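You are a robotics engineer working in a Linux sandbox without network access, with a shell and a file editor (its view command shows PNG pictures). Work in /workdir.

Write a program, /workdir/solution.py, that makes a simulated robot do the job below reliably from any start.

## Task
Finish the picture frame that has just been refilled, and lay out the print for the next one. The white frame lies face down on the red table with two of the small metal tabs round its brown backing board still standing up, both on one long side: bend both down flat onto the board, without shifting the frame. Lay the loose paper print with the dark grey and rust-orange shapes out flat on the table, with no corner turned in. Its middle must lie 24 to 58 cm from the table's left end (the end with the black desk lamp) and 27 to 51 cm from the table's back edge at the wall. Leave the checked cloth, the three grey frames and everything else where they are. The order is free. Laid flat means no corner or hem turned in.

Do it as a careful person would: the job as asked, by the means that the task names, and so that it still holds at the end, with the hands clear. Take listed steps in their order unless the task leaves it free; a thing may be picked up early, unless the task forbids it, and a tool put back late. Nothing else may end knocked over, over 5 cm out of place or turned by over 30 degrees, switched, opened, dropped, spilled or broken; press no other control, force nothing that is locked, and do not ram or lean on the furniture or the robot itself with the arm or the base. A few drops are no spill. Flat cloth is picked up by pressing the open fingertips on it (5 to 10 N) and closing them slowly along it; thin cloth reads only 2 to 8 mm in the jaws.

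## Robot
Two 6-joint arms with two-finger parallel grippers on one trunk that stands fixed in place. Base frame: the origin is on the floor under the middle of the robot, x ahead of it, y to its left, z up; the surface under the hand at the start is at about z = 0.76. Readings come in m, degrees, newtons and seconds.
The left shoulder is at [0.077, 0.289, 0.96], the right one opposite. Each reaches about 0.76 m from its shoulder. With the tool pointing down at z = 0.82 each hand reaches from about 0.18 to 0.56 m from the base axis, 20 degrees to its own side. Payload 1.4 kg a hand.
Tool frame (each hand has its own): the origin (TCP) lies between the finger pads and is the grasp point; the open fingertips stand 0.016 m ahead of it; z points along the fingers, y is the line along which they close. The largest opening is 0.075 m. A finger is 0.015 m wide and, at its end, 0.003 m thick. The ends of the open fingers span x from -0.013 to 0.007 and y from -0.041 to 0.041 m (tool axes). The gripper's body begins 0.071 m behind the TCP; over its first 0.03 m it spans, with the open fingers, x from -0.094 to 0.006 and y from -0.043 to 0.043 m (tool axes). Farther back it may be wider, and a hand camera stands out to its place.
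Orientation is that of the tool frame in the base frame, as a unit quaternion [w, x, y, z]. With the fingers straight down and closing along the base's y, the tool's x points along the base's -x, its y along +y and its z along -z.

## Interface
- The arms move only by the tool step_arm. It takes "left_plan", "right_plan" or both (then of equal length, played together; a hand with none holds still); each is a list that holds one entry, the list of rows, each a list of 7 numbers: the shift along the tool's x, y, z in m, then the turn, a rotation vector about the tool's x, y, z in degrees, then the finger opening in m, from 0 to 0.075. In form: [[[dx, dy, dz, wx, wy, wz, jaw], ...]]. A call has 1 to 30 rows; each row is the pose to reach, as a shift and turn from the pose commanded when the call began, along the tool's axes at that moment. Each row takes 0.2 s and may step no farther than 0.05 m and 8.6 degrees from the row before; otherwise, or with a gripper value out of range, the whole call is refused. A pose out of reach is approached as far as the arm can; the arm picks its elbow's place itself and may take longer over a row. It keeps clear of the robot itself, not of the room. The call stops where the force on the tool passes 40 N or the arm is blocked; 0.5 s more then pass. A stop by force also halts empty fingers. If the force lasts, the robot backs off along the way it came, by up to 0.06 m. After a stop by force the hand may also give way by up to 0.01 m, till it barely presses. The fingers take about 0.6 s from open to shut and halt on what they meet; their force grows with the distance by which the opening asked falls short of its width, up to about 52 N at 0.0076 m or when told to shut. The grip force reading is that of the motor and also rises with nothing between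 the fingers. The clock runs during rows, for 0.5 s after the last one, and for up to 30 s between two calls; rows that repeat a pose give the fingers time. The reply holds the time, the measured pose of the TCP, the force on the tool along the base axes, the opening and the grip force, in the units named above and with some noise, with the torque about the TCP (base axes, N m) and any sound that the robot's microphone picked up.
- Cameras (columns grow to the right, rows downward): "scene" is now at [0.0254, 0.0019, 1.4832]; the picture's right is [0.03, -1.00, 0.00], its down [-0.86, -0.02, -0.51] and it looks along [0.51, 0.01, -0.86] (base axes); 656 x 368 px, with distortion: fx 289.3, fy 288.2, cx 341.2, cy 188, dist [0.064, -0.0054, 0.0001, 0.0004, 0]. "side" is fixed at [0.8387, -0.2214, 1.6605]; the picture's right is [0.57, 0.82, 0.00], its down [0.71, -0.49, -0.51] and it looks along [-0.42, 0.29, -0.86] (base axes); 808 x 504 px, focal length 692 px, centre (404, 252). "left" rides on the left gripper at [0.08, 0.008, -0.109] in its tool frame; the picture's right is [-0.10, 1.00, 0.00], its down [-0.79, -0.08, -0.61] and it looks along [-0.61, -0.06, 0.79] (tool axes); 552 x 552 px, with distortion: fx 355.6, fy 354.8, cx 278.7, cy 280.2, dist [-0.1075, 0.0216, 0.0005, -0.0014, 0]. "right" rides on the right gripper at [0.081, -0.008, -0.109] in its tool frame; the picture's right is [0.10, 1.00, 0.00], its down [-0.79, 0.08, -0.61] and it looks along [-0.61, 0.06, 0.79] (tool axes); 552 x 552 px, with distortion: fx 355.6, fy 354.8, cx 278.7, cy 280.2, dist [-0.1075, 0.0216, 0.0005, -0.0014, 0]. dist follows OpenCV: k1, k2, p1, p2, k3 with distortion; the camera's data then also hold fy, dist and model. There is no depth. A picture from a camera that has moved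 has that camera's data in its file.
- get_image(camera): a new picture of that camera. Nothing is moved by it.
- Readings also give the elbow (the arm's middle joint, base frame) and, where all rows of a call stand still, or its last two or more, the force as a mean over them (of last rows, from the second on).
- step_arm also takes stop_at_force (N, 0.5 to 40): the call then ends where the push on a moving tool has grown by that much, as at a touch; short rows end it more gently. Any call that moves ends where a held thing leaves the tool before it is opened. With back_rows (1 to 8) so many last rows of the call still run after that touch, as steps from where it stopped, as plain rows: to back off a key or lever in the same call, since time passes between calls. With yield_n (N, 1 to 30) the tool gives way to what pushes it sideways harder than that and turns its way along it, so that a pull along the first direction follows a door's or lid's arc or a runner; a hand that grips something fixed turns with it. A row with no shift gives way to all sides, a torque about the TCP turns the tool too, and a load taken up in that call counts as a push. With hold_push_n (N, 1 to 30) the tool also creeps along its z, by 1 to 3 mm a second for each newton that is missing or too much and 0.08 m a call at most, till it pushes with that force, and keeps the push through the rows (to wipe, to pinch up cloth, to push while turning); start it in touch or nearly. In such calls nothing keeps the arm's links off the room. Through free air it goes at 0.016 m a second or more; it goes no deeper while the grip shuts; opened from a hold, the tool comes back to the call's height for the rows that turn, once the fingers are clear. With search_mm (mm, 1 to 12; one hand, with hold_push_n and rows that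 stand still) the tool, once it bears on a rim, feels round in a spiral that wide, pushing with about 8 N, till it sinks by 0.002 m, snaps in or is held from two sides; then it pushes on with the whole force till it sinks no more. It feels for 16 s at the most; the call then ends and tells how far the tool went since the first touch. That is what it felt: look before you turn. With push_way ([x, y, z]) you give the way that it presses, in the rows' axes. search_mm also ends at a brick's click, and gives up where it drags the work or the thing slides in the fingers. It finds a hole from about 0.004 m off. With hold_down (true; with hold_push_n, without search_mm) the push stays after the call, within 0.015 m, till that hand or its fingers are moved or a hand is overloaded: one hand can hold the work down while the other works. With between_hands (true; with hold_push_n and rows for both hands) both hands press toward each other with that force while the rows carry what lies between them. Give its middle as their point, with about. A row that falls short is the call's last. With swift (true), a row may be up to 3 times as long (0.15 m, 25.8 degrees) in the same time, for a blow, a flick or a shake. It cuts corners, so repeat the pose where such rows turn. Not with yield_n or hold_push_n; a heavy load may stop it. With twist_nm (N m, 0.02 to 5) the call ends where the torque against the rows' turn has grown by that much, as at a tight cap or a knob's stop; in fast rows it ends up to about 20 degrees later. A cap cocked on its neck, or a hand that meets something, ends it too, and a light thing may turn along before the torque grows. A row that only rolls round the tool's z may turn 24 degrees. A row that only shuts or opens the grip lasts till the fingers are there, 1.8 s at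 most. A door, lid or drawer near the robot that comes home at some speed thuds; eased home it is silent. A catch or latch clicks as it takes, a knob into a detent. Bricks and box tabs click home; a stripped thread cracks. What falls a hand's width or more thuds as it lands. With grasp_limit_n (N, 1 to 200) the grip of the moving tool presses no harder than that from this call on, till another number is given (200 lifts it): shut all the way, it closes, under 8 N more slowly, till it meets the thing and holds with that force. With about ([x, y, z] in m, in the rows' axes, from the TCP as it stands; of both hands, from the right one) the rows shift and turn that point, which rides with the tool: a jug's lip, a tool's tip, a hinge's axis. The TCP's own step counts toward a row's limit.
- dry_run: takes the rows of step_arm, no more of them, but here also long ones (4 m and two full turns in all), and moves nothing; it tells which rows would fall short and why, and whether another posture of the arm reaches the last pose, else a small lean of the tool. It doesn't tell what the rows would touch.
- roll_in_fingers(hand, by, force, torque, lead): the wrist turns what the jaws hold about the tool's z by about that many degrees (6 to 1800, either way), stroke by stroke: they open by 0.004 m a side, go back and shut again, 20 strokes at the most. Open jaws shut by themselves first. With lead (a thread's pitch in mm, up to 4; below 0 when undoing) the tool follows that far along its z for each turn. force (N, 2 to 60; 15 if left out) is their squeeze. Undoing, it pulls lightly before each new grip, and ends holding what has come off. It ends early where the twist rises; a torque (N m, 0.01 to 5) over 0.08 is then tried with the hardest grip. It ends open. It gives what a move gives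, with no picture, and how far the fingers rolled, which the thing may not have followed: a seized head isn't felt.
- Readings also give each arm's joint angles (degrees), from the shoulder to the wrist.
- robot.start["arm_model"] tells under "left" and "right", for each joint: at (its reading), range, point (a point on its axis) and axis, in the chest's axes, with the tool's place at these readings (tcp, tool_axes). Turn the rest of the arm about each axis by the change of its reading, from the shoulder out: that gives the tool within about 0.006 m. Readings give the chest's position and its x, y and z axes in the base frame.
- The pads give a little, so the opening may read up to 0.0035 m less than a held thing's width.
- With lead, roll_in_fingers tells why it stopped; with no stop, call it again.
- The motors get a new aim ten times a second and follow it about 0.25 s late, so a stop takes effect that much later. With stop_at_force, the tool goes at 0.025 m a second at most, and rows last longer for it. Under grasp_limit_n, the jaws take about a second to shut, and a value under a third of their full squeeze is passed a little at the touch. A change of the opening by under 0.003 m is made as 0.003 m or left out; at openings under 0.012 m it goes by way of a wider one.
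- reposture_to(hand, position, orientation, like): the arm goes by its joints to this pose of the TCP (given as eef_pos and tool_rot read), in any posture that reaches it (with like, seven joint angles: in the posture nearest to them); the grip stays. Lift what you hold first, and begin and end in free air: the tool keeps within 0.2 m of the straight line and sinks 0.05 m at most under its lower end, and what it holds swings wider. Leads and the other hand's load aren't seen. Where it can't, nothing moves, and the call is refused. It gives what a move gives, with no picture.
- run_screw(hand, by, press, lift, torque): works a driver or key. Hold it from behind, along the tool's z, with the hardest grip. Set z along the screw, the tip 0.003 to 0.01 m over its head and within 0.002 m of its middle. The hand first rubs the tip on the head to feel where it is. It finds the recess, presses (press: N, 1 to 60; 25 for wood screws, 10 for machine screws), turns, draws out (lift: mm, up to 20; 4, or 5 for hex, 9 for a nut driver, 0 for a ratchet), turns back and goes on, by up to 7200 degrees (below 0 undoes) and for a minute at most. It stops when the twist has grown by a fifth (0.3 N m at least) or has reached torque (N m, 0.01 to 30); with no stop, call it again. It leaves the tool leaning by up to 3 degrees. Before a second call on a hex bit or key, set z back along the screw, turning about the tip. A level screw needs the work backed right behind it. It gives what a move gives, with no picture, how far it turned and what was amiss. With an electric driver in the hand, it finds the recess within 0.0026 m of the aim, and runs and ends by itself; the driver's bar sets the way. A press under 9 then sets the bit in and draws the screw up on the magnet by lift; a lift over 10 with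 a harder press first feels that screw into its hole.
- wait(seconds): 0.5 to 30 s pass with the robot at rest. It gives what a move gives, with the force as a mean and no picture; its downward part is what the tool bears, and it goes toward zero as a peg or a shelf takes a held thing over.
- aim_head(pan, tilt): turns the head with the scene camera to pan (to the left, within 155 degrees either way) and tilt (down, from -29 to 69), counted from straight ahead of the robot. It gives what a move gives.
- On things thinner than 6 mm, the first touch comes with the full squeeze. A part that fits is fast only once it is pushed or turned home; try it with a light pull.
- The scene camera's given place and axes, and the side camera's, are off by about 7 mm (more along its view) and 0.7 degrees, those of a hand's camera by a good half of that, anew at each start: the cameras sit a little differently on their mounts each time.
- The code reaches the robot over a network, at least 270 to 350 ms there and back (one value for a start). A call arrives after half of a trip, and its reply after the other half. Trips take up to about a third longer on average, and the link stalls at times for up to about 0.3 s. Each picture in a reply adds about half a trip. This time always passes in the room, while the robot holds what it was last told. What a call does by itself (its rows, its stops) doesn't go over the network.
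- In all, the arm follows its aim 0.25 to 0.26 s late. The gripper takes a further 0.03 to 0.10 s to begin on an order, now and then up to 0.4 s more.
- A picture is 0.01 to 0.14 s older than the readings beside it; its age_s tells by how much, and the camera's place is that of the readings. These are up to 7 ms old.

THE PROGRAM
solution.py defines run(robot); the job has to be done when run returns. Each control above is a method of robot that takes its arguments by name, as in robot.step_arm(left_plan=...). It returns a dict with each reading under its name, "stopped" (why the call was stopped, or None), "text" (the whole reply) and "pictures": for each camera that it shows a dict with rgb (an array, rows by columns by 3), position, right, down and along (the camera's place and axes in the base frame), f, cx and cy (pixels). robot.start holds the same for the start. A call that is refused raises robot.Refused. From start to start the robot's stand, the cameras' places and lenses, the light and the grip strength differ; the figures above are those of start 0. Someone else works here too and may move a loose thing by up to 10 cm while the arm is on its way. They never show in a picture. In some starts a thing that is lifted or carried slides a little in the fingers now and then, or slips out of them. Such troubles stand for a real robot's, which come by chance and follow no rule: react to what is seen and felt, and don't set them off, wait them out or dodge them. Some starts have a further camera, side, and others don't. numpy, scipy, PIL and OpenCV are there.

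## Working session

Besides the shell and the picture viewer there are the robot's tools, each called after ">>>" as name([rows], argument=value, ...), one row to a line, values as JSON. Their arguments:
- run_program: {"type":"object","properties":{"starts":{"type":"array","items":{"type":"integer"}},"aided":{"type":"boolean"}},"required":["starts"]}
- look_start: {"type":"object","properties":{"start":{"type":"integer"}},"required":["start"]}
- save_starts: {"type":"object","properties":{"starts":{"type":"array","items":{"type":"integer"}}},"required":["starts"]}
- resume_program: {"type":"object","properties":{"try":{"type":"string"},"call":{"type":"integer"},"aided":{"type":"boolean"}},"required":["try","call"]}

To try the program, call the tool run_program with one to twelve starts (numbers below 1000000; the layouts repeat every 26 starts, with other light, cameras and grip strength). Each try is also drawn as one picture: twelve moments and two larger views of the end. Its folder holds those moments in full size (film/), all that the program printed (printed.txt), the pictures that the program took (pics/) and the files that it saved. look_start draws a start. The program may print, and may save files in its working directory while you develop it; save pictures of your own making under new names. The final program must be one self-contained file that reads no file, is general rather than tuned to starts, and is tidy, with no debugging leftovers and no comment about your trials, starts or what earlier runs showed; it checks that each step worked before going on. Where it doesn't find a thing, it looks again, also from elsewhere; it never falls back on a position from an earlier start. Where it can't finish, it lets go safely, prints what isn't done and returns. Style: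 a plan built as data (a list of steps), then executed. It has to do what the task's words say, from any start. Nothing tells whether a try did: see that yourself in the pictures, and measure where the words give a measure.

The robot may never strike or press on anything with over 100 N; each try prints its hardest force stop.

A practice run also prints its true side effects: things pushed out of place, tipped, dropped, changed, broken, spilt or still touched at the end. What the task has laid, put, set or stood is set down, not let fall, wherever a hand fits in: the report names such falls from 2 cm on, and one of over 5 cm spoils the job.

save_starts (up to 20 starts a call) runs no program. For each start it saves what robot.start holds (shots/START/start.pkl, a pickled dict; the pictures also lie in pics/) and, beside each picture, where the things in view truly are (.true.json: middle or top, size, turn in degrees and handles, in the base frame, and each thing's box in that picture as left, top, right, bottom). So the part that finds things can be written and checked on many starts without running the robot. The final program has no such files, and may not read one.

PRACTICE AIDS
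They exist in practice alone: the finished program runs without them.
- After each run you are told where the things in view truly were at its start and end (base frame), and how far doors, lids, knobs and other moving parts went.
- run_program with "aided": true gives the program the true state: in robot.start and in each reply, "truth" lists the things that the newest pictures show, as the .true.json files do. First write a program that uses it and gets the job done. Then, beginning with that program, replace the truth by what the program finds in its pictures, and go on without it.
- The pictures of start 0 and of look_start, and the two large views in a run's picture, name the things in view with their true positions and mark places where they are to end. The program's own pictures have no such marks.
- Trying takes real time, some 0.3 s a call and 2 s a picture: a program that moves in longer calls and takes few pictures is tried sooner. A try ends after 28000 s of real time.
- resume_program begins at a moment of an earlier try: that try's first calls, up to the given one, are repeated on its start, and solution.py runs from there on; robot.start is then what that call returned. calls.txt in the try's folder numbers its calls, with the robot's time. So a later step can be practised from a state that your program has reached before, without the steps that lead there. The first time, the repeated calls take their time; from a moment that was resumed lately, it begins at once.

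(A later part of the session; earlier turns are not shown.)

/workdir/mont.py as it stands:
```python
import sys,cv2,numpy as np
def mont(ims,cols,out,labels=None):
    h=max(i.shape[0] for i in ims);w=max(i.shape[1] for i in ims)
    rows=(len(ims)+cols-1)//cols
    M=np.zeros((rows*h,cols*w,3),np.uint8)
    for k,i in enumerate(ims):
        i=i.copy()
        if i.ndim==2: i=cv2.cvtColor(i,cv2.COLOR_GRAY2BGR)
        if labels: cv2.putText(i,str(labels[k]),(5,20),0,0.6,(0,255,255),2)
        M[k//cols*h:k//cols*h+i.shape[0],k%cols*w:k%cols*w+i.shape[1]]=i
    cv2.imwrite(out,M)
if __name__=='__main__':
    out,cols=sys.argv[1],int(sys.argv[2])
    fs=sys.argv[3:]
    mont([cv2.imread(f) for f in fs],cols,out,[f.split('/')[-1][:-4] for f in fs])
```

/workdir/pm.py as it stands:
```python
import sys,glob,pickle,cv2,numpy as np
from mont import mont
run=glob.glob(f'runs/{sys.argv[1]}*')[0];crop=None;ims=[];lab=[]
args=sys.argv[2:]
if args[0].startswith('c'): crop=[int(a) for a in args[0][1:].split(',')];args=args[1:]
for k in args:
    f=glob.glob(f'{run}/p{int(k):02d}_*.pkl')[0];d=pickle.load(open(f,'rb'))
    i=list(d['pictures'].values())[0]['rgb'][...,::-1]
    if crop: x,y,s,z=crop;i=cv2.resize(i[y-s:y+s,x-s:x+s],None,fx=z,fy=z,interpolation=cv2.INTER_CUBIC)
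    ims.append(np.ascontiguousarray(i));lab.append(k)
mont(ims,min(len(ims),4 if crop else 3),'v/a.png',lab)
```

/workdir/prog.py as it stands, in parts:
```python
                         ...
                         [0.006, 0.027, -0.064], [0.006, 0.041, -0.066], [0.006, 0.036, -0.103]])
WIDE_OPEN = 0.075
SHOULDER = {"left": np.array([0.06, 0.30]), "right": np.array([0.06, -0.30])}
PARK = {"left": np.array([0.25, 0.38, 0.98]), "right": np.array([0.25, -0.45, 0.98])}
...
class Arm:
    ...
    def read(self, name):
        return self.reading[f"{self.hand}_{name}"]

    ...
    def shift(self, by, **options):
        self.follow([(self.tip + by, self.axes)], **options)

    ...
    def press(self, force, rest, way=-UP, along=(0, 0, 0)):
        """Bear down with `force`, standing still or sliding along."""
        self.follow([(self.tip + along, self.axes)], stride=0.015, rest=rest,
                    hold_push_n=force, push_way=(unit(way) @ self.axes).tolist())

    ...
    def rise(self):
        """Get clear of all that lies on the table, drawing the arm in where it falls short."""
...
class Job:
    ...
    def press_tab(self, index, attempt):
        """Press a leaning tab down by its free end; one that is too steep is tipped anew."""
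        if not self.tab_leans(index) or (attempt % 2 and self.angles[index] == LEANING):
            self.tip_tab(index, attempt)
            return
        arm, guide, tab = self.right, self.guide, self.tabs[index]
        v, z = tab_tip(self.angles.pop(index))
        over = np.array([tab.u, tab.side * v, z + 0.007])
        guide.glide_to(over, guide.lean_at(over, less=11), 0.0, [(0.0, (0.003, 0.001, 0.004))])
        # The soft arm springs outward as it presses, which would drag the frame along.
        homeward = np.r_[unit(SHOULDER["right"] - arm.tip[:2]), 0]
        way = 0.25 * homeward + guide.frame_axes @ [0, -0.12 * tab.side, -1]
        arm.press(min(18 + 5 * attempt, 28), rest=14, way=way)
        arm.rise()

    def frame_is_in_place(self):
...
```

```bash
cd /workdir && python - <<'EOF'
s=open('prog.py').read()
a='''        arm.press(min(18 + 5 * attempt, 28), rest=14, way=way)
        arm.rise()
'''
b='''        force = min(18 + 5 * attempt, 28)
        arm.press(force, rest=14, way=way)
        arm.shift(-ARM_GIVE * force * way)    # back out the same way, so as not to hook the tab
        arm.rise()
'''
assert a in s
s=s.replace(a,b)
a='''WIDE_OPEN = 0.075
'''
s=s.replace(a,a+'''ARM_GIVE = 0.003                         # how far the arm is wound up for each newton it presses
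''')
open('prog.py','w').write(s)
EOF
python -c "import prog" && cat solution.py
```

```text
import sys
sys.path.insert(0,'/workdir')
import devwrap
def run(robot): devwrap.run(robot)
```

>>> run_program(starts=[1048,1022,9,3,8,21], aided=true)

```text
start 1048: the program ran to its end; ended at 139 s after 98 calls; force stops 0; side effects: none; picture: runs/035_start1048/film.png
truly, at the start (base frame, m): rust abstract print middle [0.661, -0.031, 0.761], its own corners [[0.517, 0.081, 0.761], [0.507, -0.129, 0.761], [0.804, -0.142, 0.761], [0.814, 0.068, 0.761]], 100% lying open; near left table part top [0.565, 0.27, 0.76], turned -90.0 degrees; white frame upper left tab middle [0.475, -0.284, 0.779], turned to 90.0 degrees (shut 0.0, open 92.0); white frame bottom tab middle [0.256, -0.39, 0.772], turned to -0.0 degrees (shut 0.0, open 92.0); white frame backing board middle [0.4, -0.39, 0.77], turned -90.0 degrees; white frame pane middle [0.4, -0.39, 0.768], turned -90.0 degrees; white picture frame middle [0.4, -0.39, 0.768], turned -90.0 degrees; white frame lower right tab middle [0.325, -0.49, 0.772], turned to -0.0 degrees (shut 0.0, open 92.0); right table drawer middle [0.397, -0.233, 0.671], slid to 0.0 (shut 0.0, open 0.34); white frame hanger ring middle [0.517, -0.39, 0.773], turned to -0.0 degrees (shut 0.0, open 165.0); checked cloth middle [0.549, -0.182, 0.766], its own corners [[0.614, -0.228, 0.765], [0.631, -0.256, 0.763], [0.636, -0.25, 0.761], [0.552, -0.171, 0.77]], 26% lying open; white frame upper right tab middle [0.475, -0.49, 0.772], turned to -0.0 degrees (shut 0.0, open 92.0)
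truly, at the end (base frame, m): rust abstract print middle [0.596, 0.24, 0.76], its own corners [[0.448, 0.346, 0.76], [0.446, 0.137, 0.76], [0.743, 0.133, 0.76], [0.745, 0.343, 0.761]], 100% lying open; near left table part top [0.565, 0.27, 0.76], turned -90.0 degrees; white frame upper left tab middle [0.475, -0.291, 0.772], turned to -0.0 degrees (shut 0.0, open 92.0); white frame lower left tab middle [0.325, -0.289, 0.772], turned to -0.0 degrees (shut 0.0, open 92.0); white frame bottom tab middle [0.254, -0.388, 0.772], turned to -0.0 degrees (shut 0.0, open 92.0); white frame lower right tab middle [0.322, -0.489, 0.772], turned to -0.0 degrees (shut 0.0, open 92.0); white frame backing board middle [0.396, -0.388, 0.77], turned -91.0 degrees; white frame pane middle [0.398, -0.39, 0.768], turned -91.0 degrees; white picture frame middle [0.398, -0.39, 0.768], turned -91.0 degrees; spray bottle middle [0.48, 0.6, 0.895], turned -80.0 degrees; white frame hanger ring middle [0.513, -0.39, 0.773], turned to -0.0 degrees (shut 0.0, open 165.0); dry-wipe marker middle [0.526, 0.496, 0.769], turned -108.0 degrees; marker cap middle [0.575, 0.48, 0.769], turned -108.0 degrees; right table drawer middle [0.397, -0.233, 0.671], slid to 0.0 (shut 0.0, open 0.34)
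truly, parts that move: white frame upper left tab turns from 0 (shut) to 92 (open) degrees: 90 at the start, -0 to 90 on the way, -0 at the end; white frame bottom tab turns from 0 (shut) to 92 (open) degrees: -0 at the start, -0 to -0 on the way, -0 at the end; white frame lower right tab turns from 0 (shut) to 92 (open) degrees: -0 at the start, -0 to -0 on the way, -0 at the end; right table drawer slides from 0 (shut) to 340 (open) mm: 0 at the start, 0 to 0 on the way, 0 at the end; white frame hanger ring turns from 0 (shut) to 165 (open) degrees: -0 at the start, -0 to -0 on the way, -0 at the end; white frame upper right tab turns from 0 (shut) to 92 (open) degrees: -0 at the start, -0 to -0 on the way, -0 at the end; spray bottle trigger turns from 0 (shut) to 20 (open) degrees: -0 at the start, -0 to -0 on the way, -0 at the end; white frame lower left tab turns from 0 (shut) to 92 (open) degrees: 90 at the start, -0 to 90 on the way, -0 at the end
Done.

start 1022: the program ran to its end; ended at 134 s after 102 calls; force stops 0; side effects: none; picture: runs/035_start1022/film.png
truly, at the start (base frame, m): rust abstract print middle [0.661, -0.031, 0.761], its own corners [[0.517, 0.081, 0.761], [0.507, -0.129, 0.761], [0.804, -0.142, 0.761], [0.814, 0.068, 0.761]], 100% lying open; near left table part top [0.565, 0.27, 0.76], turned -90.0 degrees; white frame lower left tab middle [0.325, -0.284, 0.779], turned to 90.0 degrees (shut 0.0, open 92.0); white frame bottom tab middle [0.256, -0.39, 0.772], turned to -0.0 degrees (shut 0.0, open 92.0); white frame backing board middle [0.4, -0.39, 0.77], turned -90.0 degrees; white frame pane middle [0.4, -0.39, 0.768], turned -90.0 degrees; white picture frame middle [0.4, -0.39, 0.768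], turned -90.0 degrees; checked cloth middle [0.549, -0.182, 0.766], its own corners [[0.614, -0.228, 0.765], [0.631, -0.256, 0.763], [0.636, -0.25, 0.761], [0.552, -0.171, 0.77]], 26% lying open; right table drawer middle [0.397, -0.233, 0.671], slid to 0.0 (shut 0.0, open 0.34); white frame hanger ring middle [0.517, -0.39, 0.773], turned to -0.0 degrees (shut 0.0, open 165.0); white frame lower right tab middle [0.325, -0.49, 0.772], turned to -0.0 degrees (shut 0.0, open 92.0); white frame top tab middle [0.544, -0.435, 0.772], turned to -0.0 degrees (shut 0.0, open 92.0); white frame upper right tab middle [0.475, -0.49, 0.772], turned to -0.0 degrees (shut 0.0, open 92.0)
truly, at the end (base frame, m): rust abstract print middle [0.582, 0.223, 0.76], its own corners [[0.433, 0.327, 0.76], [0.434, 0.117, 0.76], [0.731, 0.119, 0.76], [0.73, 0.329, 0.761]], 100% lying open; near left table part top [0.565, 0.27, 0.76], turned -90.0 degrees; white frame upper left tab middle [0.475, -0.29, 0.772], turned to -0.0 degrees (shut 0.0, open 92.0); white frame lower left tab middle [0.325, -0.29, 0.772], turned to -0.0 degrees (shut 0.0, open 92.0); white frame bottom tab middle [0.255, -0.39, 0.772], turned to -0.0 degrees (shut 0.0, open 92.0); white frame lower right tab middle [0.324, -0.491, 0.772], turned to -0.0 degrees (shut 0.0, open 92.0); white frame backing board middle [0.4, -0.389, 0.77], turned -90.0 degrees; white frame pane middle [0.4, -0.39, 0.768], turned -90.0 degrees; white picture frame middle [0.4, -0.39, 0.768], turned -90.0 degrees; spray bottle middle [0.48, 0.6, 0.895], turned -80.0 degrees; dry-wipe marker middle [0.526, 0.496, 0.769], turned -108.0 degrees; marker cap middle [0.575, 0.48, 0.769], turned -108.0 degrees; right table drawer middle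 [0.397, -0.233, 0.671], slid to 0.0 (shut 0.0, open 0.34)
truly, parts that move: white frame lower left tab turns from 0 (shut) to 92 (open) degrees: 90 at the start, -0 to 90 on the way, -0 at the end; white frame bottom tab turns from 0 (shut) to 92 (open) degrees: -0 at the start, -0 to -0 on the way, -0 at the end; right table drawer slides from 0 (shut) to 340 (open) mm: 0 at the start, 0 to 0 on the way, 0 at the end; white frame hanger ring turns from 0 (shut) to 165 (open) degrees: -0 at the start, -0 to -0 on the way, -0 at the end; white frame lower right tab turns from 0 (shut) to 92 (open) degrees: -0 at the start, -0 to -0 on the way, -0 at the end; white frame top tab turns from 0 (shut) to 92 (open) degrees: -0 at the start, -0 to -0 on the way, -0 at the end; white frame upper right tab turns from 0 (shut) to 92 (open) degrees: -0 at the start, -0 to -0 on the way, -0 at the end; spray bottle trigger turns from 0 (shut) to 20 (open) degrees: -0 at the start, -0 to -0 on the way, -0 at the end
Done.

start 9: the program ran to its end; ended at 240 s after 180 calls; force stops 0; side effects: none; picture: runs/035_start9/film.png
truly, at the start (base frame, m): rust abstract print middle [0.711, 0.019, 0.761], its own corners [[0.567, 0.131, 0.761], [0.557, -0.079, 0.761], [0.854, -0.092, 0.761], [0.864, 0.118, 0.761]], 100% lying open; near left table part top [0.615, 0.32, 0.76], turned -90.0 degrees; white frame lower left tab middle [0.375, -0.234, 0.779], turned to 90.0 degrees (shut 0.0, open 92.0); white frame bottom tab middle [0.306, -0.34, 0.772], turned to -0.0 degrees (shut 0.0, open 92.0); white frame backing board middle [0.45, -0.34, 0.77], turned -90.0 degrees; white frame pane middle [0.45, -0.34, 0.768], turned -90.0 degrees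; white picture frame middle [0.45, -0.34, 0.768], turned -90.0 degrees; white frame lower right tab middle [0.375, -0.44, 0.772], turned to -0.0 degrees (shut 0.0, open 92.0); right table drawer middle [0.447, -0.183, 0.671], slid to 0.0 (shut 0.0, open 0.34); white frame upper right tab middle [0.525, -0.44, 0.772], turned to -0.0 degrees (shut 0.0, open 92.0); checked cloth middle [0.599, -0.132, 0.766], its own corners [[0.664, -0.178, 0.765], [0.681, -0.206, 0.763], [0.686, -0.2, 0.761], [0.602, -0.121, 0.77]], 26% lying open
truly, at the end (base frame, m): rust abstract print middle [0.627, 0.264, 0.76], its own corners [[0.477, 0.368, 0.76], [0.479, 0.158, 0.76], [0.776, 0.161, 0.76], [0.774, 0.37, 0.761]], 100% lying open; near left table part top [0.615, 0.32, 0.76], turned -90.0 degrees; white frame lower left tab middle [0.375, -0.239, 0.772], turned to -0.0 degrees (shut 0.0, open 92.0); white frame bottom tab middle [0.306, -0.34, 0.772], turned to -0.0 degrees (shut 0.0, open 92.0); white frame lower right tab middle [0.376, -0.44, 0.772], turned to -0.0 degrees (shut 0.0, open 92.0); white frame backing board middle [0.45, -0.339, 0.77], turned -90.0 degrees; white picture frame middle [0.45, -0.339, 0.768], turned -90.0 degrees; left table drawer middle [0.447, 0.39, 0.671], slid to 0.0 (shut 0.0, open 0.34); spray bottle middle [0.53, 0.65, 0.895], turned -80.0 degrees; dry-wipe marker middle [0.576, 0.546, 0.769], turned -108.0 degrees
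truly, parts that move: white frame lower left tab turns from 0 (shut) to 92 (open) degrees: 90 at the start, -0 to 90.1 on the way, -0 at the end; white frame bottom tab turns from 0 (shut) to 92 (open) degrees: -0 at the start, -0 to -0 on the way, -0 at the end; white frame lower right tab turns from 0 (shut) to 92 (open) degrees: -0 at the start, -0 to -0 on the way, -0 at the end; right table drawer slides from 0 (shut) to 340 (open) mm: 0 at the start, 0 to 0 on the way, 0 at the end; white frame upper right tab turns from 0 (shut) to 92 (open) degrees: -0 at the start, -0 to -0 on the way, -0 at the end; left table drawer slides from 0 (shut) to 340 (open) mm: 0 at the start, 0 to 0 on the way, 0 at the end; spray bottle trigger turns from 0 (shut) to 20 (open) degrees: -0 at the start, -0 to -0 on the way, -0 at the end; white frame top tab turns from 0 (shut) to 92 (open) degrees: -0 at the start, -0 to -0 on the way, -0 at the end
Done.

start 3: the program ran to its end; ended at 140 s after 98 calls; force stops 0; side effects: none; picture: runs/035_start3/film.png
truly, at the start (base frame, m): rust abstract print middle [0.711, 0.019, 0.761], its own corners [[0.567, 0.131, 0.761], [0.557, -0.079, 0.761], [0.854, -0.092, 0.761], [0.864, 0.118, 0.761]], 100% lying open; near left table part top [0.615, 0.32, 0.76], turned -90.0 degrees; white frame lower left tab middle [0.375, -0.234, 0.779], turned to 90.0 degrees (shut 0.0, open 92.0); white frame bottom tab middle [0.306, -0.34, 0.772], turned to -0.0 degrees (shut 0.0, open 92.0); white frame backing board middle [0.45, -0.34, 0.77], turned -90.0 degrees; white picture frame middle [0.45, -0.34, 0.768], turned -90.0 degrees; white frame lower right tab middle [0.375, -0.44, 0.772], turned to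 -0.0 degrees (shut 0.0, open 92.0); right table drawer middle [0.447, -0.183, 0.671], slid to 0.0 (shut 0.0, open 0.34); checked cloth middle [0.599, -0.132, 0.766], its own corners [[0.664, -0.178, 0.765], [0.681, -0.206, 0.763], [0.686, -0.2, 0.761], [0.602, -0.121, 0.77]], 26% lying open; white frame upper right tab middle [0.525, -0.44, 0.772], turned to -0.0 degrees (shut 0.0, open 92.0)
truly, at the end (base frame, m): rust abstract print middle [0.629, 0.26, 0.76], its own corners [[0.499, 0.387, 0.76], [0.466, 0.18, 0.76], [0.759, 0.132, 0.76], [0.792, 0.34, 0.761]], 100% lying open; near left table part top [0.615, 0.32, 0.76], turned -90.0 degrees; white frame lower left tab middle [0.375, -0.239, 0.772], turned to -0.0 degrees (shut 0.0, open 92.0); white frame lower right tab middle [0.375, -0.439, 0.772], turned to -0.0 degrees (shut 0.0, open 92.0); white frame bottom tab middle [0.305, -0.339, 0.772], turned to -0.0 degrees (shut 0.0, open 92.0); white frame backing board middle [0.448, -0.338, 0.77], turned -90.0 degrees; white picture frame middle [0.45, -0.339, 0.768], turned -90.0 degrees; left table drawer middle [0.447, 0.39, 0.671], slid to 0.0 (shut 0.0, open 0.34); spray bottle middle [0.53, 0.65, 0.895], turned -80.0 degrees; dry-wipe marker middle [0.576, 0.546, 0.769], turned -108.0 degrees
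truly, parts that move: white frame lower left tab turns from 0 (shut) to 92 (open) degrees: 90 at the start, -0 to 90.3 on the way, -0 at the end; white frame bottom tab turns from 0 (shut) to 92 (open) degrees: -0 at the start, -0 to -0 on the way, -0 at the end; white frame lower right tab turns from 0 (shut) to 92 (open) degrees: -0 at the start, -0 to -0 on the way, -0 at the end; right table drawer slides from 0 (shut) to 340 (open) mm: 0 at the start, 0 to 0 on the way, 0 at the end; white frame upper right tab turns from 0 (shut) to 92 (open) degrees: -0 at the start, -0 to -0 on the way, -0 at the end; left table drawer slides from 0 (shut) to 340 (open) mm: 0 at the start, 0 to 0 on the way, 0 at the end; spray bottle trigger turns from 0 (shut) to 20 (open) degrees: -0 at the start, -0 to -0 on the way, -0 at the end; white frame top tab turns from 0 (shut) to 92 (open) degrees: -0 at the start, -0 to -0 on the way, -0 at the end
Done.

start 8: the program ran to its end; ended at 144 s after 103 calls; force stops 0; side effects: none; picture: runs/035_start8/film.png
truly, at the start (base frame, m): rust abstract print middle [0.661, -0.031, 0.761], its own corners [[0.517, 0.081, 0.761], [0.507, -0.129, 0.761], [0.804, -0.142, 0.761], [0.814, 0.068, 0.761]], 100% lying open; near left table part top [0.565, 0.27, 0.76], turned -90.0 degrees; white frame bottom tab middle [0.256, -0.39, 0.772], turned to -0.0 degrees (shut 0.0, open 92.0); white frame backing board middle [0.4, -0.39, 0.77], turned -90.0 degrees; white picture frame middle [0.4, -0.39, 0.768], turned -90.0 degrees; right table drawer middle [0.397, -0.233, 0.671], slid to 0.0 (shut 0.0, open 0.34); checked cloth middle [0.549, -0.182, 0.766], its own corners [[0.614, -0.228, 0.765], [0.631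, -0.256, 0.763], [0.636, -0.25, 0.761], [0.552, -0.171, 0.77]], 26% lying open; white frame hanger ring middle [0.517, -0.39, 0.773], turned to -0.0 degrees (shut 0.0, open 165.0)
truly, at the end (base frame, m): rust abstract print middle [0.568, 0.201, 0.76], its own corners [[0.448, 0.337, 0.76], [0.399, 0.133, 0.76], [0.688, 0.065, 0.76], [0.737, 0.269, 0.761]], 100% lying open; near left table part top [0.565, 0.27, 0.76], turned -90.0 degrees; white frame upper left tab middle [0.475, -0.292, 0.772], turned to -0.0 degrees (shut 0.0, open 92.0); white frame lower left tab middle [0.325, -0.291, 0.772], turned to -0.0 degrees (shut 0.0, open 92.0); white frame bottom tab middle [0.255, -0.391, 0.772], turned to -0.0 degrees (shut 0.0, open 92.0); white frame lower right tab middle [0.324, -0.492, 0.772], turned to -0.0 degrees (shut 0.0, open 92.0); white frame backing board middle [0.399, -0.39, 0.77], turned -90.0 degrees; white frame pane middle [0.4, -0.391, 0.768], turned -90.0 degrees; white picture frame middle [0.4, -0.392, 0.768], turned -90.0 degrees; spray bottle middle [0.48, 0.6, 0.895], turned -80.0 degrees; white frame hanger ring middle [0.516, -0.39, 0.773], turned to -0.0 degrees (shut 0.0, open 165.0); dry-wipe marker middle [0.526, 0.496, 0.769], turned -108.0 degrees; marker cap middle [0.575, 0.48, 0.769], turned -108.0 degrees; right table drawer middle [0.397, -0.233, 0.671], slid to 0.0 (shut 0.0, open 0.34)
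truly, parts that move: white frame bottom tab turns from 0 (shut) to 92 (open) degrees: -0 at the start, -0 to -0 on the way, -0 at the end; right table drawer slides from 0 (shut) to 340 (open) mm: 0 at the start, 0 to 0 on the way, 0 at the end; white frame hanger ring turns from 0 (shut) to 165 (open) degrees: -0 at the start, -0 to -0 on the way, -0 at the end; spray bottle trigger turns from 0 (shut) to 20 (open) degrees: -0 at the start, -0 to -0 on the way, -0 at the end; white frame upper right tab turns from 0 (shut) to 92 (open) degrees: -0 at the start, -0 to -0 on the way, -0 at the end; white frame lower left tab turns from 0 (shut) to 92 (open) degrees: 90 at the start, -0 to 90 on the way, -0 at the end; white frame lower right tab turns from 0 (shut) to 92 (open) degrees: -0 at the start, -0 to -0 on the way, -0 at the end; white frame top tab turns from 0 (shut) to 92 (open) degrees: -0 at the start, -0 to -0 on the way, -0 at the end
Done.

start 21: the program ran to its end; ended at 176 s after 122 calls; force stops 0; side effects: none; picture: runs/035_start21/film.png
truly, at the start (base frame, m): rust abstract print middle [0.661, -0.031, 0.761], its own corners [[0.517, 0.081, 0.761], [0.507, -0.129, 0.761], [0.804, -0.142, 0.761], [0.814, 0.068, 0.761]], 100% lying open; near left table part top [0.565, 0.27, 0.76], turned -90.0 degrees; white frame upper left tab middle [0.475, -0.284, 0.779], turned to 90.0 degrees (shut 0.0, open 92.0); white frame backing board middle [0.4, -0.39, 0.77], turned -90.0 degrees; white frame pane middle [0.4, -0.39, 0.768], turned -90.0 degrees; white picture frame middle [0.4, -0.39, 0.768], turned -90.0 degrees; white frame bottom tab middle [0.256, -0.39, 0.772], turned to -0.0 degrees (shut 0.0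, open 92.0); white frame hanger ring middle [0.517, -0.39, 0.773], turned to -0.0 degrees (shut 0.0, open 165.0); checked cloth middle [0.549, -0.182, 0.766], its own corners [[0.614, -0.228, 0.765], [0.631, -0.256, 0.763], [0.636, -0.25, 0.761], [0.552, -0.171, 0.77]], 26% lying open; white frame lower right tab middle [0.325, -0.49, 0.772], turned to -0.0 degrees (shut 0.0, open 92.0); right table drawer middle [0.397, -0.233, 0.671], slid to 0.0 (shut 0.0, open 0.34); white frame upper right tab middle [0.475, -0.49, 0.772], turned to -0.0 degrees (shut 0.0, open 92.0)
truly, at the end (base frame, m): rust abstract print middle [0.568, 0.2, 0.76], its own corners [[0.429, 0.317, 0.76], [0.411, 0.108, 0.76], [0.707, 0.083, 0.76], [0.724, 0.292, 0.761]], 100% lying open; near left table part top [0.565, 0.27, 0.76], turned -90.0 degrees; white frame upper left tab middle [0.476, -0.29, 0.772], turned to -0.0 degrees (shut 0.0, open 92.0); white frame lower left tab middle [0.326, -0.289, 0.772], turned to -0.0 degrees (shut 0.0, open 92.0); white frame bottom tab middle [0.256, -0.389, 0.772], turned to -0.0 degrees (shut 0.0, open 92.0); white frame lower right tab middle [0.325, -0.49, 0.772], turned to -0.0 degrees (shut 0.0, open 92.0); white frame backing board middle [0.401, -0.39, 0.77], turned -90.0 degrees; white frame pane middle [0.401, -0.39, 0.768], turned -90.0 degrees; white picture frame middle [0.401, -0.39, 0.768], turned -90.0 degrees; white frame upper right tab middle [0.475, -0.491, 0.772], turned to -0.0 degrees (shut 0.0, open 92.0); white frame hanger ring middle [0.518, -0.39, 0.773], turned to -0.0 degrees (shut 0.0, open 165.0); spray bottle middle [0.48, 0.6, 0.895], turned -80.0 degrees; dry-wipe marker middle [0.526, 0.496, 0.769], turned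 -108.0 degrees; right table drawer middle [0.397, -0.233, 0.671], slid to 0.0 (shut 0.0, open 0.34); marker cap middle [0.575, 0.48, 0.769], turned -108.0 degrees
truly, parts that move: white frame upper left tab turns from 0 (shut) to 92 (open) degrees: 90 at the start, -0 to 90 on the way, -0 at the end; white frame bottom tab turns from 0 (shut) to 92 (open) degrees: -0 at the start, -0 to -0 on the way, -0 at the end; white frame hanger ring turns from 0 (shut) to 165 (open) degrees: -0 at the start, -0 to -0 on the way, -0 at the end; white frame lower right tab turns from 0 (shut) to 92 (open) degrees: -0 at the start, -0 to -0 on the way, -0 at the end; right table drawer slides from 0 (shut) to 340 (open) mm: 0 at the start, 0 to 0 on the way, 0 at the end; white frame upper right tab turns from 0 (shut) to 92 (open) degrees: -0 at the start, -0 to -0 on the way, -0 at the end; spray bottle trigger turns from 0 (shut) to 20 (open) degrees: -0 at the start, -0 to -0 on the way, -0 at the end; white frame lower left tab turns from 0 (shut) to 92 (open) degrees: 90 at the start, -0 to 90 on the way, -0 at the end
Done.
```

```bash
cd /workdir && cp prog.py prog_v6.py; python fr.py 035 | cut -c1-250; python ov.py 035
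```

```text
035_start3 turn=[-1.4 -1.6 -4.1] 
   tip_t 5x(74.2 107.3 4.5) G51.3/38.9 d(0.1,0.1,0.0) d(2.6,-1.9,-0.6) d(2.5,-2.0,-0.5) d(2.5,-1.9,-0.5) d(2.0,-1.4,-0.4) d(0.7,0.0,-0.1) [l=90.0,u=42.4 seen 43 fr(0,0,0)] 
   press 2x(72.8 98.5 12.6) F16.6 [l=90.0,u=-0.0 seen 4 fr(0,0,0)] 
   tip_t 4x(-75.6 105.6 2.0) G51.0/42.3 d(0.8,-1.0,0.1) d(2.0,-1.6,0.0) d(2.1,-1.6,-0.0) d(2.1,-1.6,-0.0) d(2.1,-1.6,-0.0) d(0.1,0.8,-0.1) [l=38.4,u=-0.0 seen 39 fr(0,1,0)] 
   press 2x(-78.2 96.5 9.9) F19.5 [l=-0.0,u=-0.0 seen 3 fr(0,1,0)] d(-0.1,1.1,-0.0) 
   slide F3.9 F8.6 pr=[0.629, 0.26] seen[0.6282, 0.2605] 
   Done.
035_start8 turn=[ 0.5 -7.9 -4.9] 
   tip_t 3x(75.2 106.8 4.5) G49.7/40.3 d(0.2,-0.4,-0.0) d(1.3,-2.4,-0.4) d(1.0,-3.3,-0.5) d(0.6,-3.6,-0.5) d(0.2,-3.4,-0.4) d(0.2,-3.5,-0.4) d(0.1,-3.3,-0.4) d(-0.1,-2.0,-0.2) [u=42.2 seen 45 fr(-1,-1,0)] 
   press 3x(75.3 98.7 11.3) F17.0 [u=-0.0 seen 3 fr(-1,-1,0)] 
   tip_t 3x(-76.5 105.6 2.5) G49.2/40.8 d(-0.7,-1.8,0.2) d(-0.1,-2.5,0.1) d(-0.0,-2.5,0.1) d(0.0,-2.5,0.1) d(0.1,-2.5,0.1) d(0.1,-1.8,-0.0) d(0.0,-1.4,-0.1) [l=40.1,u=-0.0 seen 41 fr(0,-2,0)] 
   press 3x(-74.8 96.7 11.3) F20.3 [l=-0.0,u=-0.0 seen 1 fr(0,-2,0)] d(-0.2,-1.5,-0.1) 
   slide F5.0 F8.9 pr=[0.568, 0.201] seen[0.5818, 0.1995] 
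   Done.
035_start9 turn=[-0.3  4.6  2.1] 
   tip_t 3x(74.1 106.2 3.9) G46.7/35.7 d(0.2,-0.6,-0.1) d(0.6,-0.8,-0.2) d(1.5,0.2,-0.3) d(1.5,0.3,-0.2) d(1.4,0.4,-0.2) d(0.8,2.7,0.1) d(0.8,2.6,0.1) d(0.8,2.7,0.1) 
   tip_t 3x(73.2 107.8 4.1) G46.9/38.6 d(1.1,5.8,0.5) d(1.3,5.2,0.4) d(5.5,-1.1,-1.0) d(5.9,0.4,-1.2) d(5.8,0.6,-1.2) d(5.8,0.6,-1.1) d(5.9,0.6,-1.2) d(5.9,0.6,-1.1) [l=90.0,u=77.0 seen 55 fr(4,2,-1)] 
   press 4x(74.7 99.3 12.5) F16.8 [l=90.0,u=77.0 seen 55 fr(4,2,-1)] 
   press d(5.8,3.3,-0.7) d(6.6,1.2,-1.1) d(5.2,1.0,-0.8) d(4.3,0.9,-0.7) d(1.2,1.8,-0.1) d(0.7,2.1,0.0) d(0.6,2.1,0.0) d(-0.2,1.9,0.2) [l=90.0,u=40.5 seen 42 fr(-1,1,0)] 
   press 4x(75.3 98.3 11.3) F19.3 [l=90.0,u=-0.0 seen 3 fr(-1,1,0)] 
   tip_t 5x(-75.0 105.3 2.2) G47.7/38.8 d(-1.5,-0.1,0.4) d(-0.0,0.0,0.2) d(0.5,0.2,0.1) d(1.6,2.4,-0.3) d(2.6,5.4,-0.8) d(2.6,5.4,-0.8) d(0.9,1.7,-0.0) d(0.3,0.6,0.1) [l=37.7,u=-0.0 seen 39 fr(0,1,0)] 
   press 3x(-75.0 97.4 11.1) F19.8 [l=-0.0,u=-0.0 seen 1 fr(0,1,0)] d(0.5,0.7,0.2) 
   slide F4.9 F8.5 pr=[0.627, 0.264] seen[0.6423, 0.2557] 
   Done.
035_start21 turn=[ 0.3  2.6 -2.4] 
   tip_t 3x(76.8 107.1 2.7) G55.7/40.0 d(0.2,-1.0,-0.1) d(0.1,-0.6,-0.0) d(0.4,-0.9,-0.1) d(0.6,-1.1,-0.2) d(0.9,-1.1,-0.3) d(1.8,0.1,-0.3) d(1.8,0.2,-0.2) d(1.8,0.3,-0.3) [u=40.4 seen 43 fr(1,1,0)] 
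   press 3x(73.4 96.8 9.6) F17.6 [u=40.2 seen 42 fr(1,1,0)] 
   press 3x(74.9 97.0 11.4) F21.0 [u=-0.0 seen 5 fr(1,1,0)] 
   tip_t 5x(-75.7 107.3 3.0) G55.3/45.8 d(1.3,1.5,-0.2) d(1.8,1.0,-0.3) d(1.8,0.9,-0.3) d(1.9,0.9,-0.3) d(1.7,0.8,-0.3) d(1.4,0.5,-0.3) d(1.4,0.5,-0.3) [l=41.0,u=-0.0 seen 43 fr(1,0,0)] 
   press 5x(-75.2 97.1 12.3) F20.5 [l=-0.0,u=-0.0 seen 3 fr(1,0,0)] d(1.0,0.1,-0.2) 
   slide F4.3 F8.6 pr=[0.568, 0.2] seen[0.5586, 0.1841] 
   Done.
035_start1022 turn=[ 0.2 -7.9 -5. ] 
   tip_t 3x(75.9 107.0 3.7) G49.8/37.1 d(0.3,0.0,-0.1) d(1.7,-1.7,-0.4) d(1.7,-4.9,-0.8) d(1.7,-4.9,-0.8) d(0.6,-4.1,-0.6) d(-0.7,-2.5,-0.4) d(-1.6,-0.7,-0.1) d(-1.7,-0.4,-0.1) [l=90.0,u=40.5 seen 43 fr(-2,1,0)] 
   press 2x(75.5 98.2 13.5) F18.1 [l=90.0,u=-0.0 seen 4 fr(-2,1,0)] 
   tip_t 3x(-75.6 106.4 2.0) G50.1/40.9 d(-1.5,0.3,0.1) d(-1.2,-1.6,0.2) d(-1.0,-2.0,0.2) d(-0.9,-2.1,0.2) d(-0.9,-2.1,0.2) d(-0.8,-2.1,0.2) d(-0.8,-2.1,0.2) d(-0.6,-1.8,0.1) [l=40.7,u=-0.0 seen 43 fr(0,0,0)] 
   press 2x(-77.8 98.0 11.1) F20.8 [l=-0.0,u=-0.0 seen 3 fr(0,0,0)] d(-0.3,-0.3,-0.2) 
   slide F4.1 F8.2 pr=[0.582, 0.223] seen[0.585 , 0.2212] 
   Done.
035_start1048 turn=[-0.  -7.7 -5.6] 
   tip_t 3x(75.5 105.8 3.2) G50.3/35.8 d(0.2,-1.1,-0.1) d(1.1,-3.0,-0.5) d(0.7,-3.2,-0.4) d(0.2,-3.7,-0.5) d(0.3,-3.6,-0.5) d(-0.3,-3.0,-0.4) d(-0.3,-2.9,-0.4) d(-0.3,-1.1,-0.2) [u=40.7 seen 41 fr(-1,0,0)] 
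   press 3x(74.1 96.8 10.7) F17.0 [u=-0.0 seen 3 fr(-1,0,0)] 
   tip_t 3x(-77.8 107.4 2.0) G50.4/40.4 d(-0.3,-0.2,-0.1) d(0.2,-3.2,0.1) d(0.3,-4.4,0.2) d(0.3,-4.4,0.2) d(0.4,-2.4,-0.2) d(-0.2,1.3,-0.8) [l=40.0,u=-0.0 seen 41 fr(-2,0,-1)] 
   press 2x(-77.7 97.0 9.6) F20.1 [l=-0.0,u=-0.0 seen 1 fr(-2,0,-1)] d(-1.7,0.2,-0.8) 
   slide F3.7 F9.2 pr=[0.596, 0.24] seen[0.6096, 0.2377] 
   Done.
035_start1022 p20_right lean 4.5 roll 0.5 yaw -0.3 te [ 2.1 -0.4 -1.6] tip=(75.5 98.2 13.5) -> 4
035_start1022 p36_right lean 0.5 roll 1.0 yaw 0.2 te [ 2.1 -0.4 -1.6] tip=(-77.8 98.0 11.1) -> 3
035_start1048 p21_right lean 3.2 roll 0.4 yaw 0.1 te [ 4.8 -1.4 -9.2] tip=(74.1 96.8 10.7) -> 3
035_start1048 p35_right lean -0.3 roll 1.4 yaw 0.3 te [ 4.8 -1.4 -9.2] tip=(-77.7 97.0 9.6) -> 1
035_start21 p21_right lean 0.0 roll -0.2 yaw 0.1 te [-7.3  0.5  6.6] tip=(73.4 96.8 9.6) -> 42
035_start21 p25_right lean 1.9 roll -0.4 yaw 0.2 te [-7.3  0.5  6.6] tip=(74.9 97.0 11.4) -> 5
035_start21 p45_right lean -0.2 roll -0.5 yaw -0.3 te [-7.3  0.5  6.6] tip=(-75.2 97.1 12.3) -> 3
035_start3 p20_right lean 3.7 roll -0.3 yaw 0.4 te [-8.8  4.2  9.1] tip=(72.8 98.5 12.6) -> 4
035_start3 p35_right lean -0.0 roll 0.0 yaw 0.1 te [-8.8  4.2  9.1] tip=(-78.2 96.5 9.9) -> 3
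035_start8 p21_right lean 5.9 roll 0.3 yaw -0.2 te [-7.6 -2.8  5.1] tip=(75.3 98.7 11.3) -> 3
035_start8 p37_right lean -1.0 roll 1.1 yaw 0.5 te [-7.6 -2.8  5.1] tip=(-74.8 96.7 11.3) -> 1
035_start9 p34_right lean 0.9 roll -0.1 yaw 0.5 te [-4.9 -1.1  5.8] tip=(74.7 99.3 12.5) -> 55
035_start9 p52_right lean 1.5 roll -0.0 yaw 0.8 te [-4.9 -1.1  5.8] tip=(75.3 98.3 11.3) -> 3
035_start9 p71_right lean -0.4 roll -0.5 yaw 0.4 te [-4.9 -1.1  5.8] tip=(-75.0 97.4 11.1) -> 1
```

View /workdir/v/a.png

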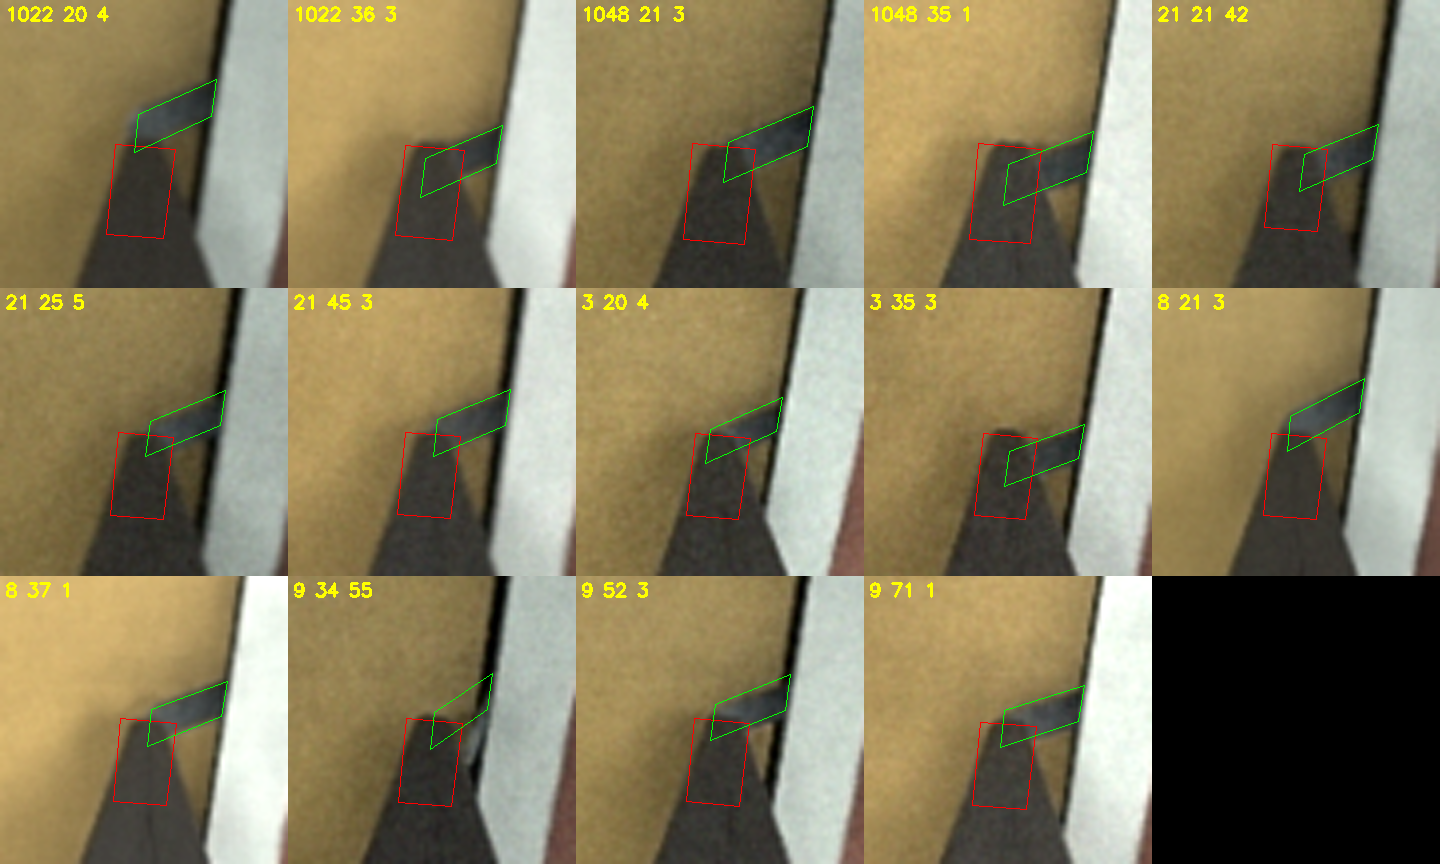

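```bash
cd /workdir && grep -n -A75 -m1 "^tip_tab" runs/035_start9/log.txt | sed 's/cl=\[[^]]*\]//; s/pr=\[[^]]*\],[0-9.]*//' | cut -c1-190; python pm.py 035_start9 c290,260,70,2 9 18 22 31 38 39 40
```

```text
28:tip_tab (0, 0)
29-  [16] r t=23.0 n=5 p=(500.6 -226.9 840.5) F=[-8.4, -1.8, 0.4] gap=0.0139 G=0.0     fr=[0.45, -0.34],-90.0 l=90.0  u=90.0
30-  [17] p07_right.pkl  fr=[0.45, -0.34],-90.0 l=90.0 
31-       tip=(56.8 110.0 40.0) shift=(16.7 -13.4 -4.6) turn=[-2.3  4.6  2.1] te=(-4.9 -1.1 5.8)
32-  [18] r t=25.4 n=5 p=(510.3 -228.7 817.5) F=[-4.7, 0.0, 0.3] gap=0.0139 G=0.0     fr=[0.45, -0.34],-90.0 l=90.0 
33-  [19] p08_right.pkl  fr=[0.45, -0.34],-90.0 l=90.0  u=90.0
34-       tip=(66.1 108.8 18.0) shift=(16.3 -12.8 -3.6) turn=[-2.2  4.7  2.2] te=(-4.9 -1.1 5.8)
35-  [20] r t=27.6 n=4 p=(519.6 -231.4 802.4) F=[-5.0, -0.2, 0.8] gap=0.0139 G=0.0     fr=[0.45, -0.34],-90.0 l=90.0  u=90.0
36-  [21] p09_right.pkl  fr=[0.45, -0.34],-90.0 l=90.0  u=90.0
37-       tip=(74.1 106.2 3.9) shift=(15.1 -12.6 -2.6) turn=[-2.2  4.8  2.2] te=(-4.9 -1.1 5.8)
38-  [22] r t=29.9 n=3 p=(520.6 -231.8 802.4) F=[-5.3, -1.1, 0.1] gap=0.0 G=46.7     fr=[0.45, -0.341],-90.0 l=90.0  u=90.0
39-  [23] p10_scene.pkl  fr=[0.45, -0.341],-90.0 l=90.0  u=90.0
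40-       DRIFT (0.2,-0.6,-0.1)
41-  [24] r t=32.1 n=4 p=(520.6 -237.6 803.0) F=[0.8, 0.8, 2.7] gap=0.0 G=47.9     fr=[0.45, -0.341],-90.0 l=90.0  u=88.8
42-  [25] p11_scene.pkl  fr=[0.45, -0.341],-90.0 l=90.0  u=88.7
43-       DRIFT (0.6,-0.8,-0.2)
44-  [26] r t=34.1 n=3 p=(524.3 -242.8 805.0) F=[-1.7, -0.3, 2.9] gap=0.0 G=38.7     fr=[0.451, -0.34],-90.0 l=90.0  u=85.8
45-  [27] p12_scene.pkl  fr=[0.451, -0.34],-90.0 l=90.0  u=85.8
46-       DRIFT (1.5,0.2,-0.3)
47-  [28] r t=36.1 n=3 p=(522.6 -246.7 802.8) F=[-2.7, 0.9, 2.8] gap=0.0 G=39.0     fr=[0.451, -0.34],-90.0 l=90.0  u=85.8
48-  [29] p13_scene.pkl  fr=[0.451, -0.34],-90.0 l=90.0  u=85.9
49-       DRIFT (1.5,0.3,-0.2)
50-  [30] r t=38.1 n=3 p=(520.6 -250.1 800.1) F=[-3.4, 0.1, 2.8] gap=0.0 G=38.6     fr=[0.451, -0.339],-90.0 l=90.0  u=85.9
51-  [31] p14_scene.pkl  fr=[0.451, -0.339],-90.0 l=90.0  u=85.9
52-       DRIFT (1.4,0.4,-0.2)
53-  [32] r t=40.2 n=3 p=(516.2 -252.1 787.1) F=[-7.6, 2.9, 3.0] gap=0.0 G=38.8     fr=[0.451, -0.338],-90.0 l=90.0  u=85.9
54-  [33] p15_scene.pkl  fr=[0.451, -0.338],-90.0 l=90.0  u=85.9
55-       DRIFT (0.8,2.7,0.1)
56-  [34] r t=42.0 n=2 p=(517.5 -253.1 787.3) F=[-4.5, 2.5, 1.3] gap=0.0 G=38.8     fr=[0.451, -0.338],-90.0 l=90.0  u=85.9
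57-  [35] p16_scene.pkl  fr=[0.451, -0.338],-90.0 l=90.0  u=85.9
58-       DRIFT (0.8,2.6,0.1)
59-  [36] r t=43.8 n=2 p=(516.4 -255.2 787.6) F=[-4.0, 2.7, 1.9] gap=0.0 G=38.7     fr=[0.451, -0.338],-90.0 l=90.0  u=85.9
60-  [37] p17_scene.pkl  fr=[0.451, -0.338],-90.0 l=90.0  u=85.9
61-       DRIFT (0.8,2.7,0.1)
62-  [38] r t=45.6 n=2 p=(516.6 -257.9 787.5) F=[1.6, 0.1, 1.0] gap=0.0 G=38.6     fr=[0.451, -0.338],-90.0 l=90.0  u=85.9
63-  [39] r t=47.2 n=3 p=(516.4 -256.0 790.9) F=[-1.6, 0.5, 0.1] gap=0.006 G=0.0     fr=[0.452, -0.336],-90.0 l=90.0  u=86.1
64-  [40] r t=50.1 n=10 p=(496.1 -284.6 843.5) F=[0.5, -0.7, -2.1] gap=0.006 G=0.1     fr=[0.452, -0.336],-90.0 l=90.0  u=86.1
65-view_frame (np.float64(0.07475000000000008),)
66-  [41] r t=51.7 n=4 p=(522.5 -329.4 889.7) F=[-6.1, 0.9, -0.8] gap=0.0 G=38.6     fr=[0.452, -0.336],-90.0 l=90.0  u=86.1
67-  [42] p18_right.pkl  fr=[0.452, -0.336],-90.0 l=90.0  u=86.1
68-       tip=(72.9 9.5 92.6) shift=(10.4 -11.5 -1.5) turn=[-1.   5.   1.7] te=(-4.9 -1.1 5.8)
69-       standing_tabs -> [Tab(u=np.float64(0.07550000000000015), side=1)]
70-       tab_angle -> 90
71-tip_tab (0, 1)
72-  [43] r t=54.1 n=5 p=(502.3 -226.9 843.2) F=[-5.5, -0.7, 1.0] gap=0.0199 G=0.1     fr=[0.452, -0.336],-90.0 l=90.0  u=86.1
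73-  [44] p19_right.pkl  fr=[0.452, -0.336],-90.0 l=90.0 
74-       tip=(56.7 105.6 43.5) shift=(14.9 -18.0 -3.8) turn=[-2.3  4.6  1.8] te=(-4.9 -1.1 5.8)
75-  [45] r t=56.6 n=5 p=(513.2 -225.2 815.2) F=[-4.1, -1.1, 0.5] gap=0.0199 G=0.1     fr=[0.452, -0.336],-90.0 l=90.0 
76-  [46] p20_right.pkl  fr=[0.452, -0.336],-90.0 l=90.0 
77-       tip=(66.8 107.4 16.6) shift=(14.2 -18.0 -2.6) turn=[-2.2  4.7  1.8] te=(-4.9 -1.1 5.8)
78-  [47] r t=58.8 n=4 p=(520.8 -225.6 802.6) F=[-6.4, -1.0, 0.6] gap=0.0199 G=0.0     fr=[0.452, -0.336],-90.0 l=90.0 
79-  [48] p21_right.pkl  fr=[0.452, -0.336],-90.0 l=90.0  u=86.1
80-       tip=(73.2 107.8 4.1) shift=(13.0 -17.1 -2.5) turn=[-2.2  4.7  1.9] te=(-4.9 -1.1 5.8)
81-  [49] r t=61.0 n=3 p=(520.9 -226.0 802.6) F=[-4.6, -0.6, 1.7] gap=0.0 G=46.9     fr=[0.452, -0.335],-90.0 l=90.0  u=86.1
82-  [50] p22_scene.pkl  fr=[0.452, -0.335],-90.0 l=90.0  u=86.1
83-       DRIFT (1.1,5.8,0.5)
84-  [51] r t=63.2 n=4 p=(519.9 -233.5 802.6) F=[-1.3, 0.8, 2.6] gap=0.0 G=46.0     fr=[0.452, -0.335],-90.0 l=90.0  u=82.9
85-  [52] p23_scene.pkl  fr=[0.452, -0.335],-90.0 l=90.0  u=82.9
86-       DRIFT (1.3,5.2,0.4)
87-  [53] r t=65.2 n=3 p=(522.9 -245.9 802.0) F=[-0.7, 1.0, 2.8] gap=0.0 G=47.5     fr=[0.453, -0.34],-91.0 l=90.0  u=77.4
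88-  [54] p24_scene.pkl  fr=[0.453, -0.34],-91.0 l=90.0  u=77.4
89-       DRIFT (5.5,-1.1,-1.0)
90-  [55] r t=67.3 n=3 p=(520.4 -251.2 799.6) F=[-0.1, -0.5, 3.1] gap=0.0 G=38.3     fr=[0.454, -0.338],-91.0 l=90.0  u=77.0
91-  [56] p25_scene.pkl  fr=[0.454, -0.338],-91.0 l=90.0  u=77.0
92-       DRIFT (5.9,0.4,-1.2)
93-  [57] r t=69.3 n=3 p=(510.7 -252.8 789.8) F=[-4.7, 1.2, 1.5] gap=0.0 G=38.4     fr=[0.454, -0.338],-91.0 l=90.0  u=77.0
94-  [58] p26_scene.pkl  fr=[0.454, -0.338],-91.0 l=90.0  u=77.0
95-       DRIFT (5.8,0.6,-1.2)
96-  [59] r t=71.4 n=3 p=(506.6 -255.1 786.6) F=[-4.2, 3.0, 2.3] gap=0.0 G=38.4     fr=[0.454, -0.338],-91.0 l=90.0  u=77.0
97-  [60] p27_scene.pkl  fr=[0.454, -0.338],-91.0 l=90.0  u=77.0
98-       DRIFT (5.8,0.6,-1.1)
99-  [61] r t=73.2 n=2 p=(502.2 -254.9 786.1) F=[-4.1, 1.3, 0.8] gap=0.0 G=38.2     fr=[0.454, -0.338],-91.0 l=90.0  u=77.0
100-  [62] p28_scene.pkl  fr=[0.454, -0.338],-91.0 l=90.0  u=77.0
101-       DRIFT (5.9,0.6,-1.2)
102-  [63] r t=75.0 n=2 p=(497.9 -255.6 785.6) F=[-4.9, 1.8, 1.4] gap=0.0 G=38.3     fr=[0.454, -0.338],-91.0 l=90.0  u=77.0
103-  [64] p29_scene.pkl  fr=[0.454, -0.338],-91.0 l=90.0  u=77.0
```

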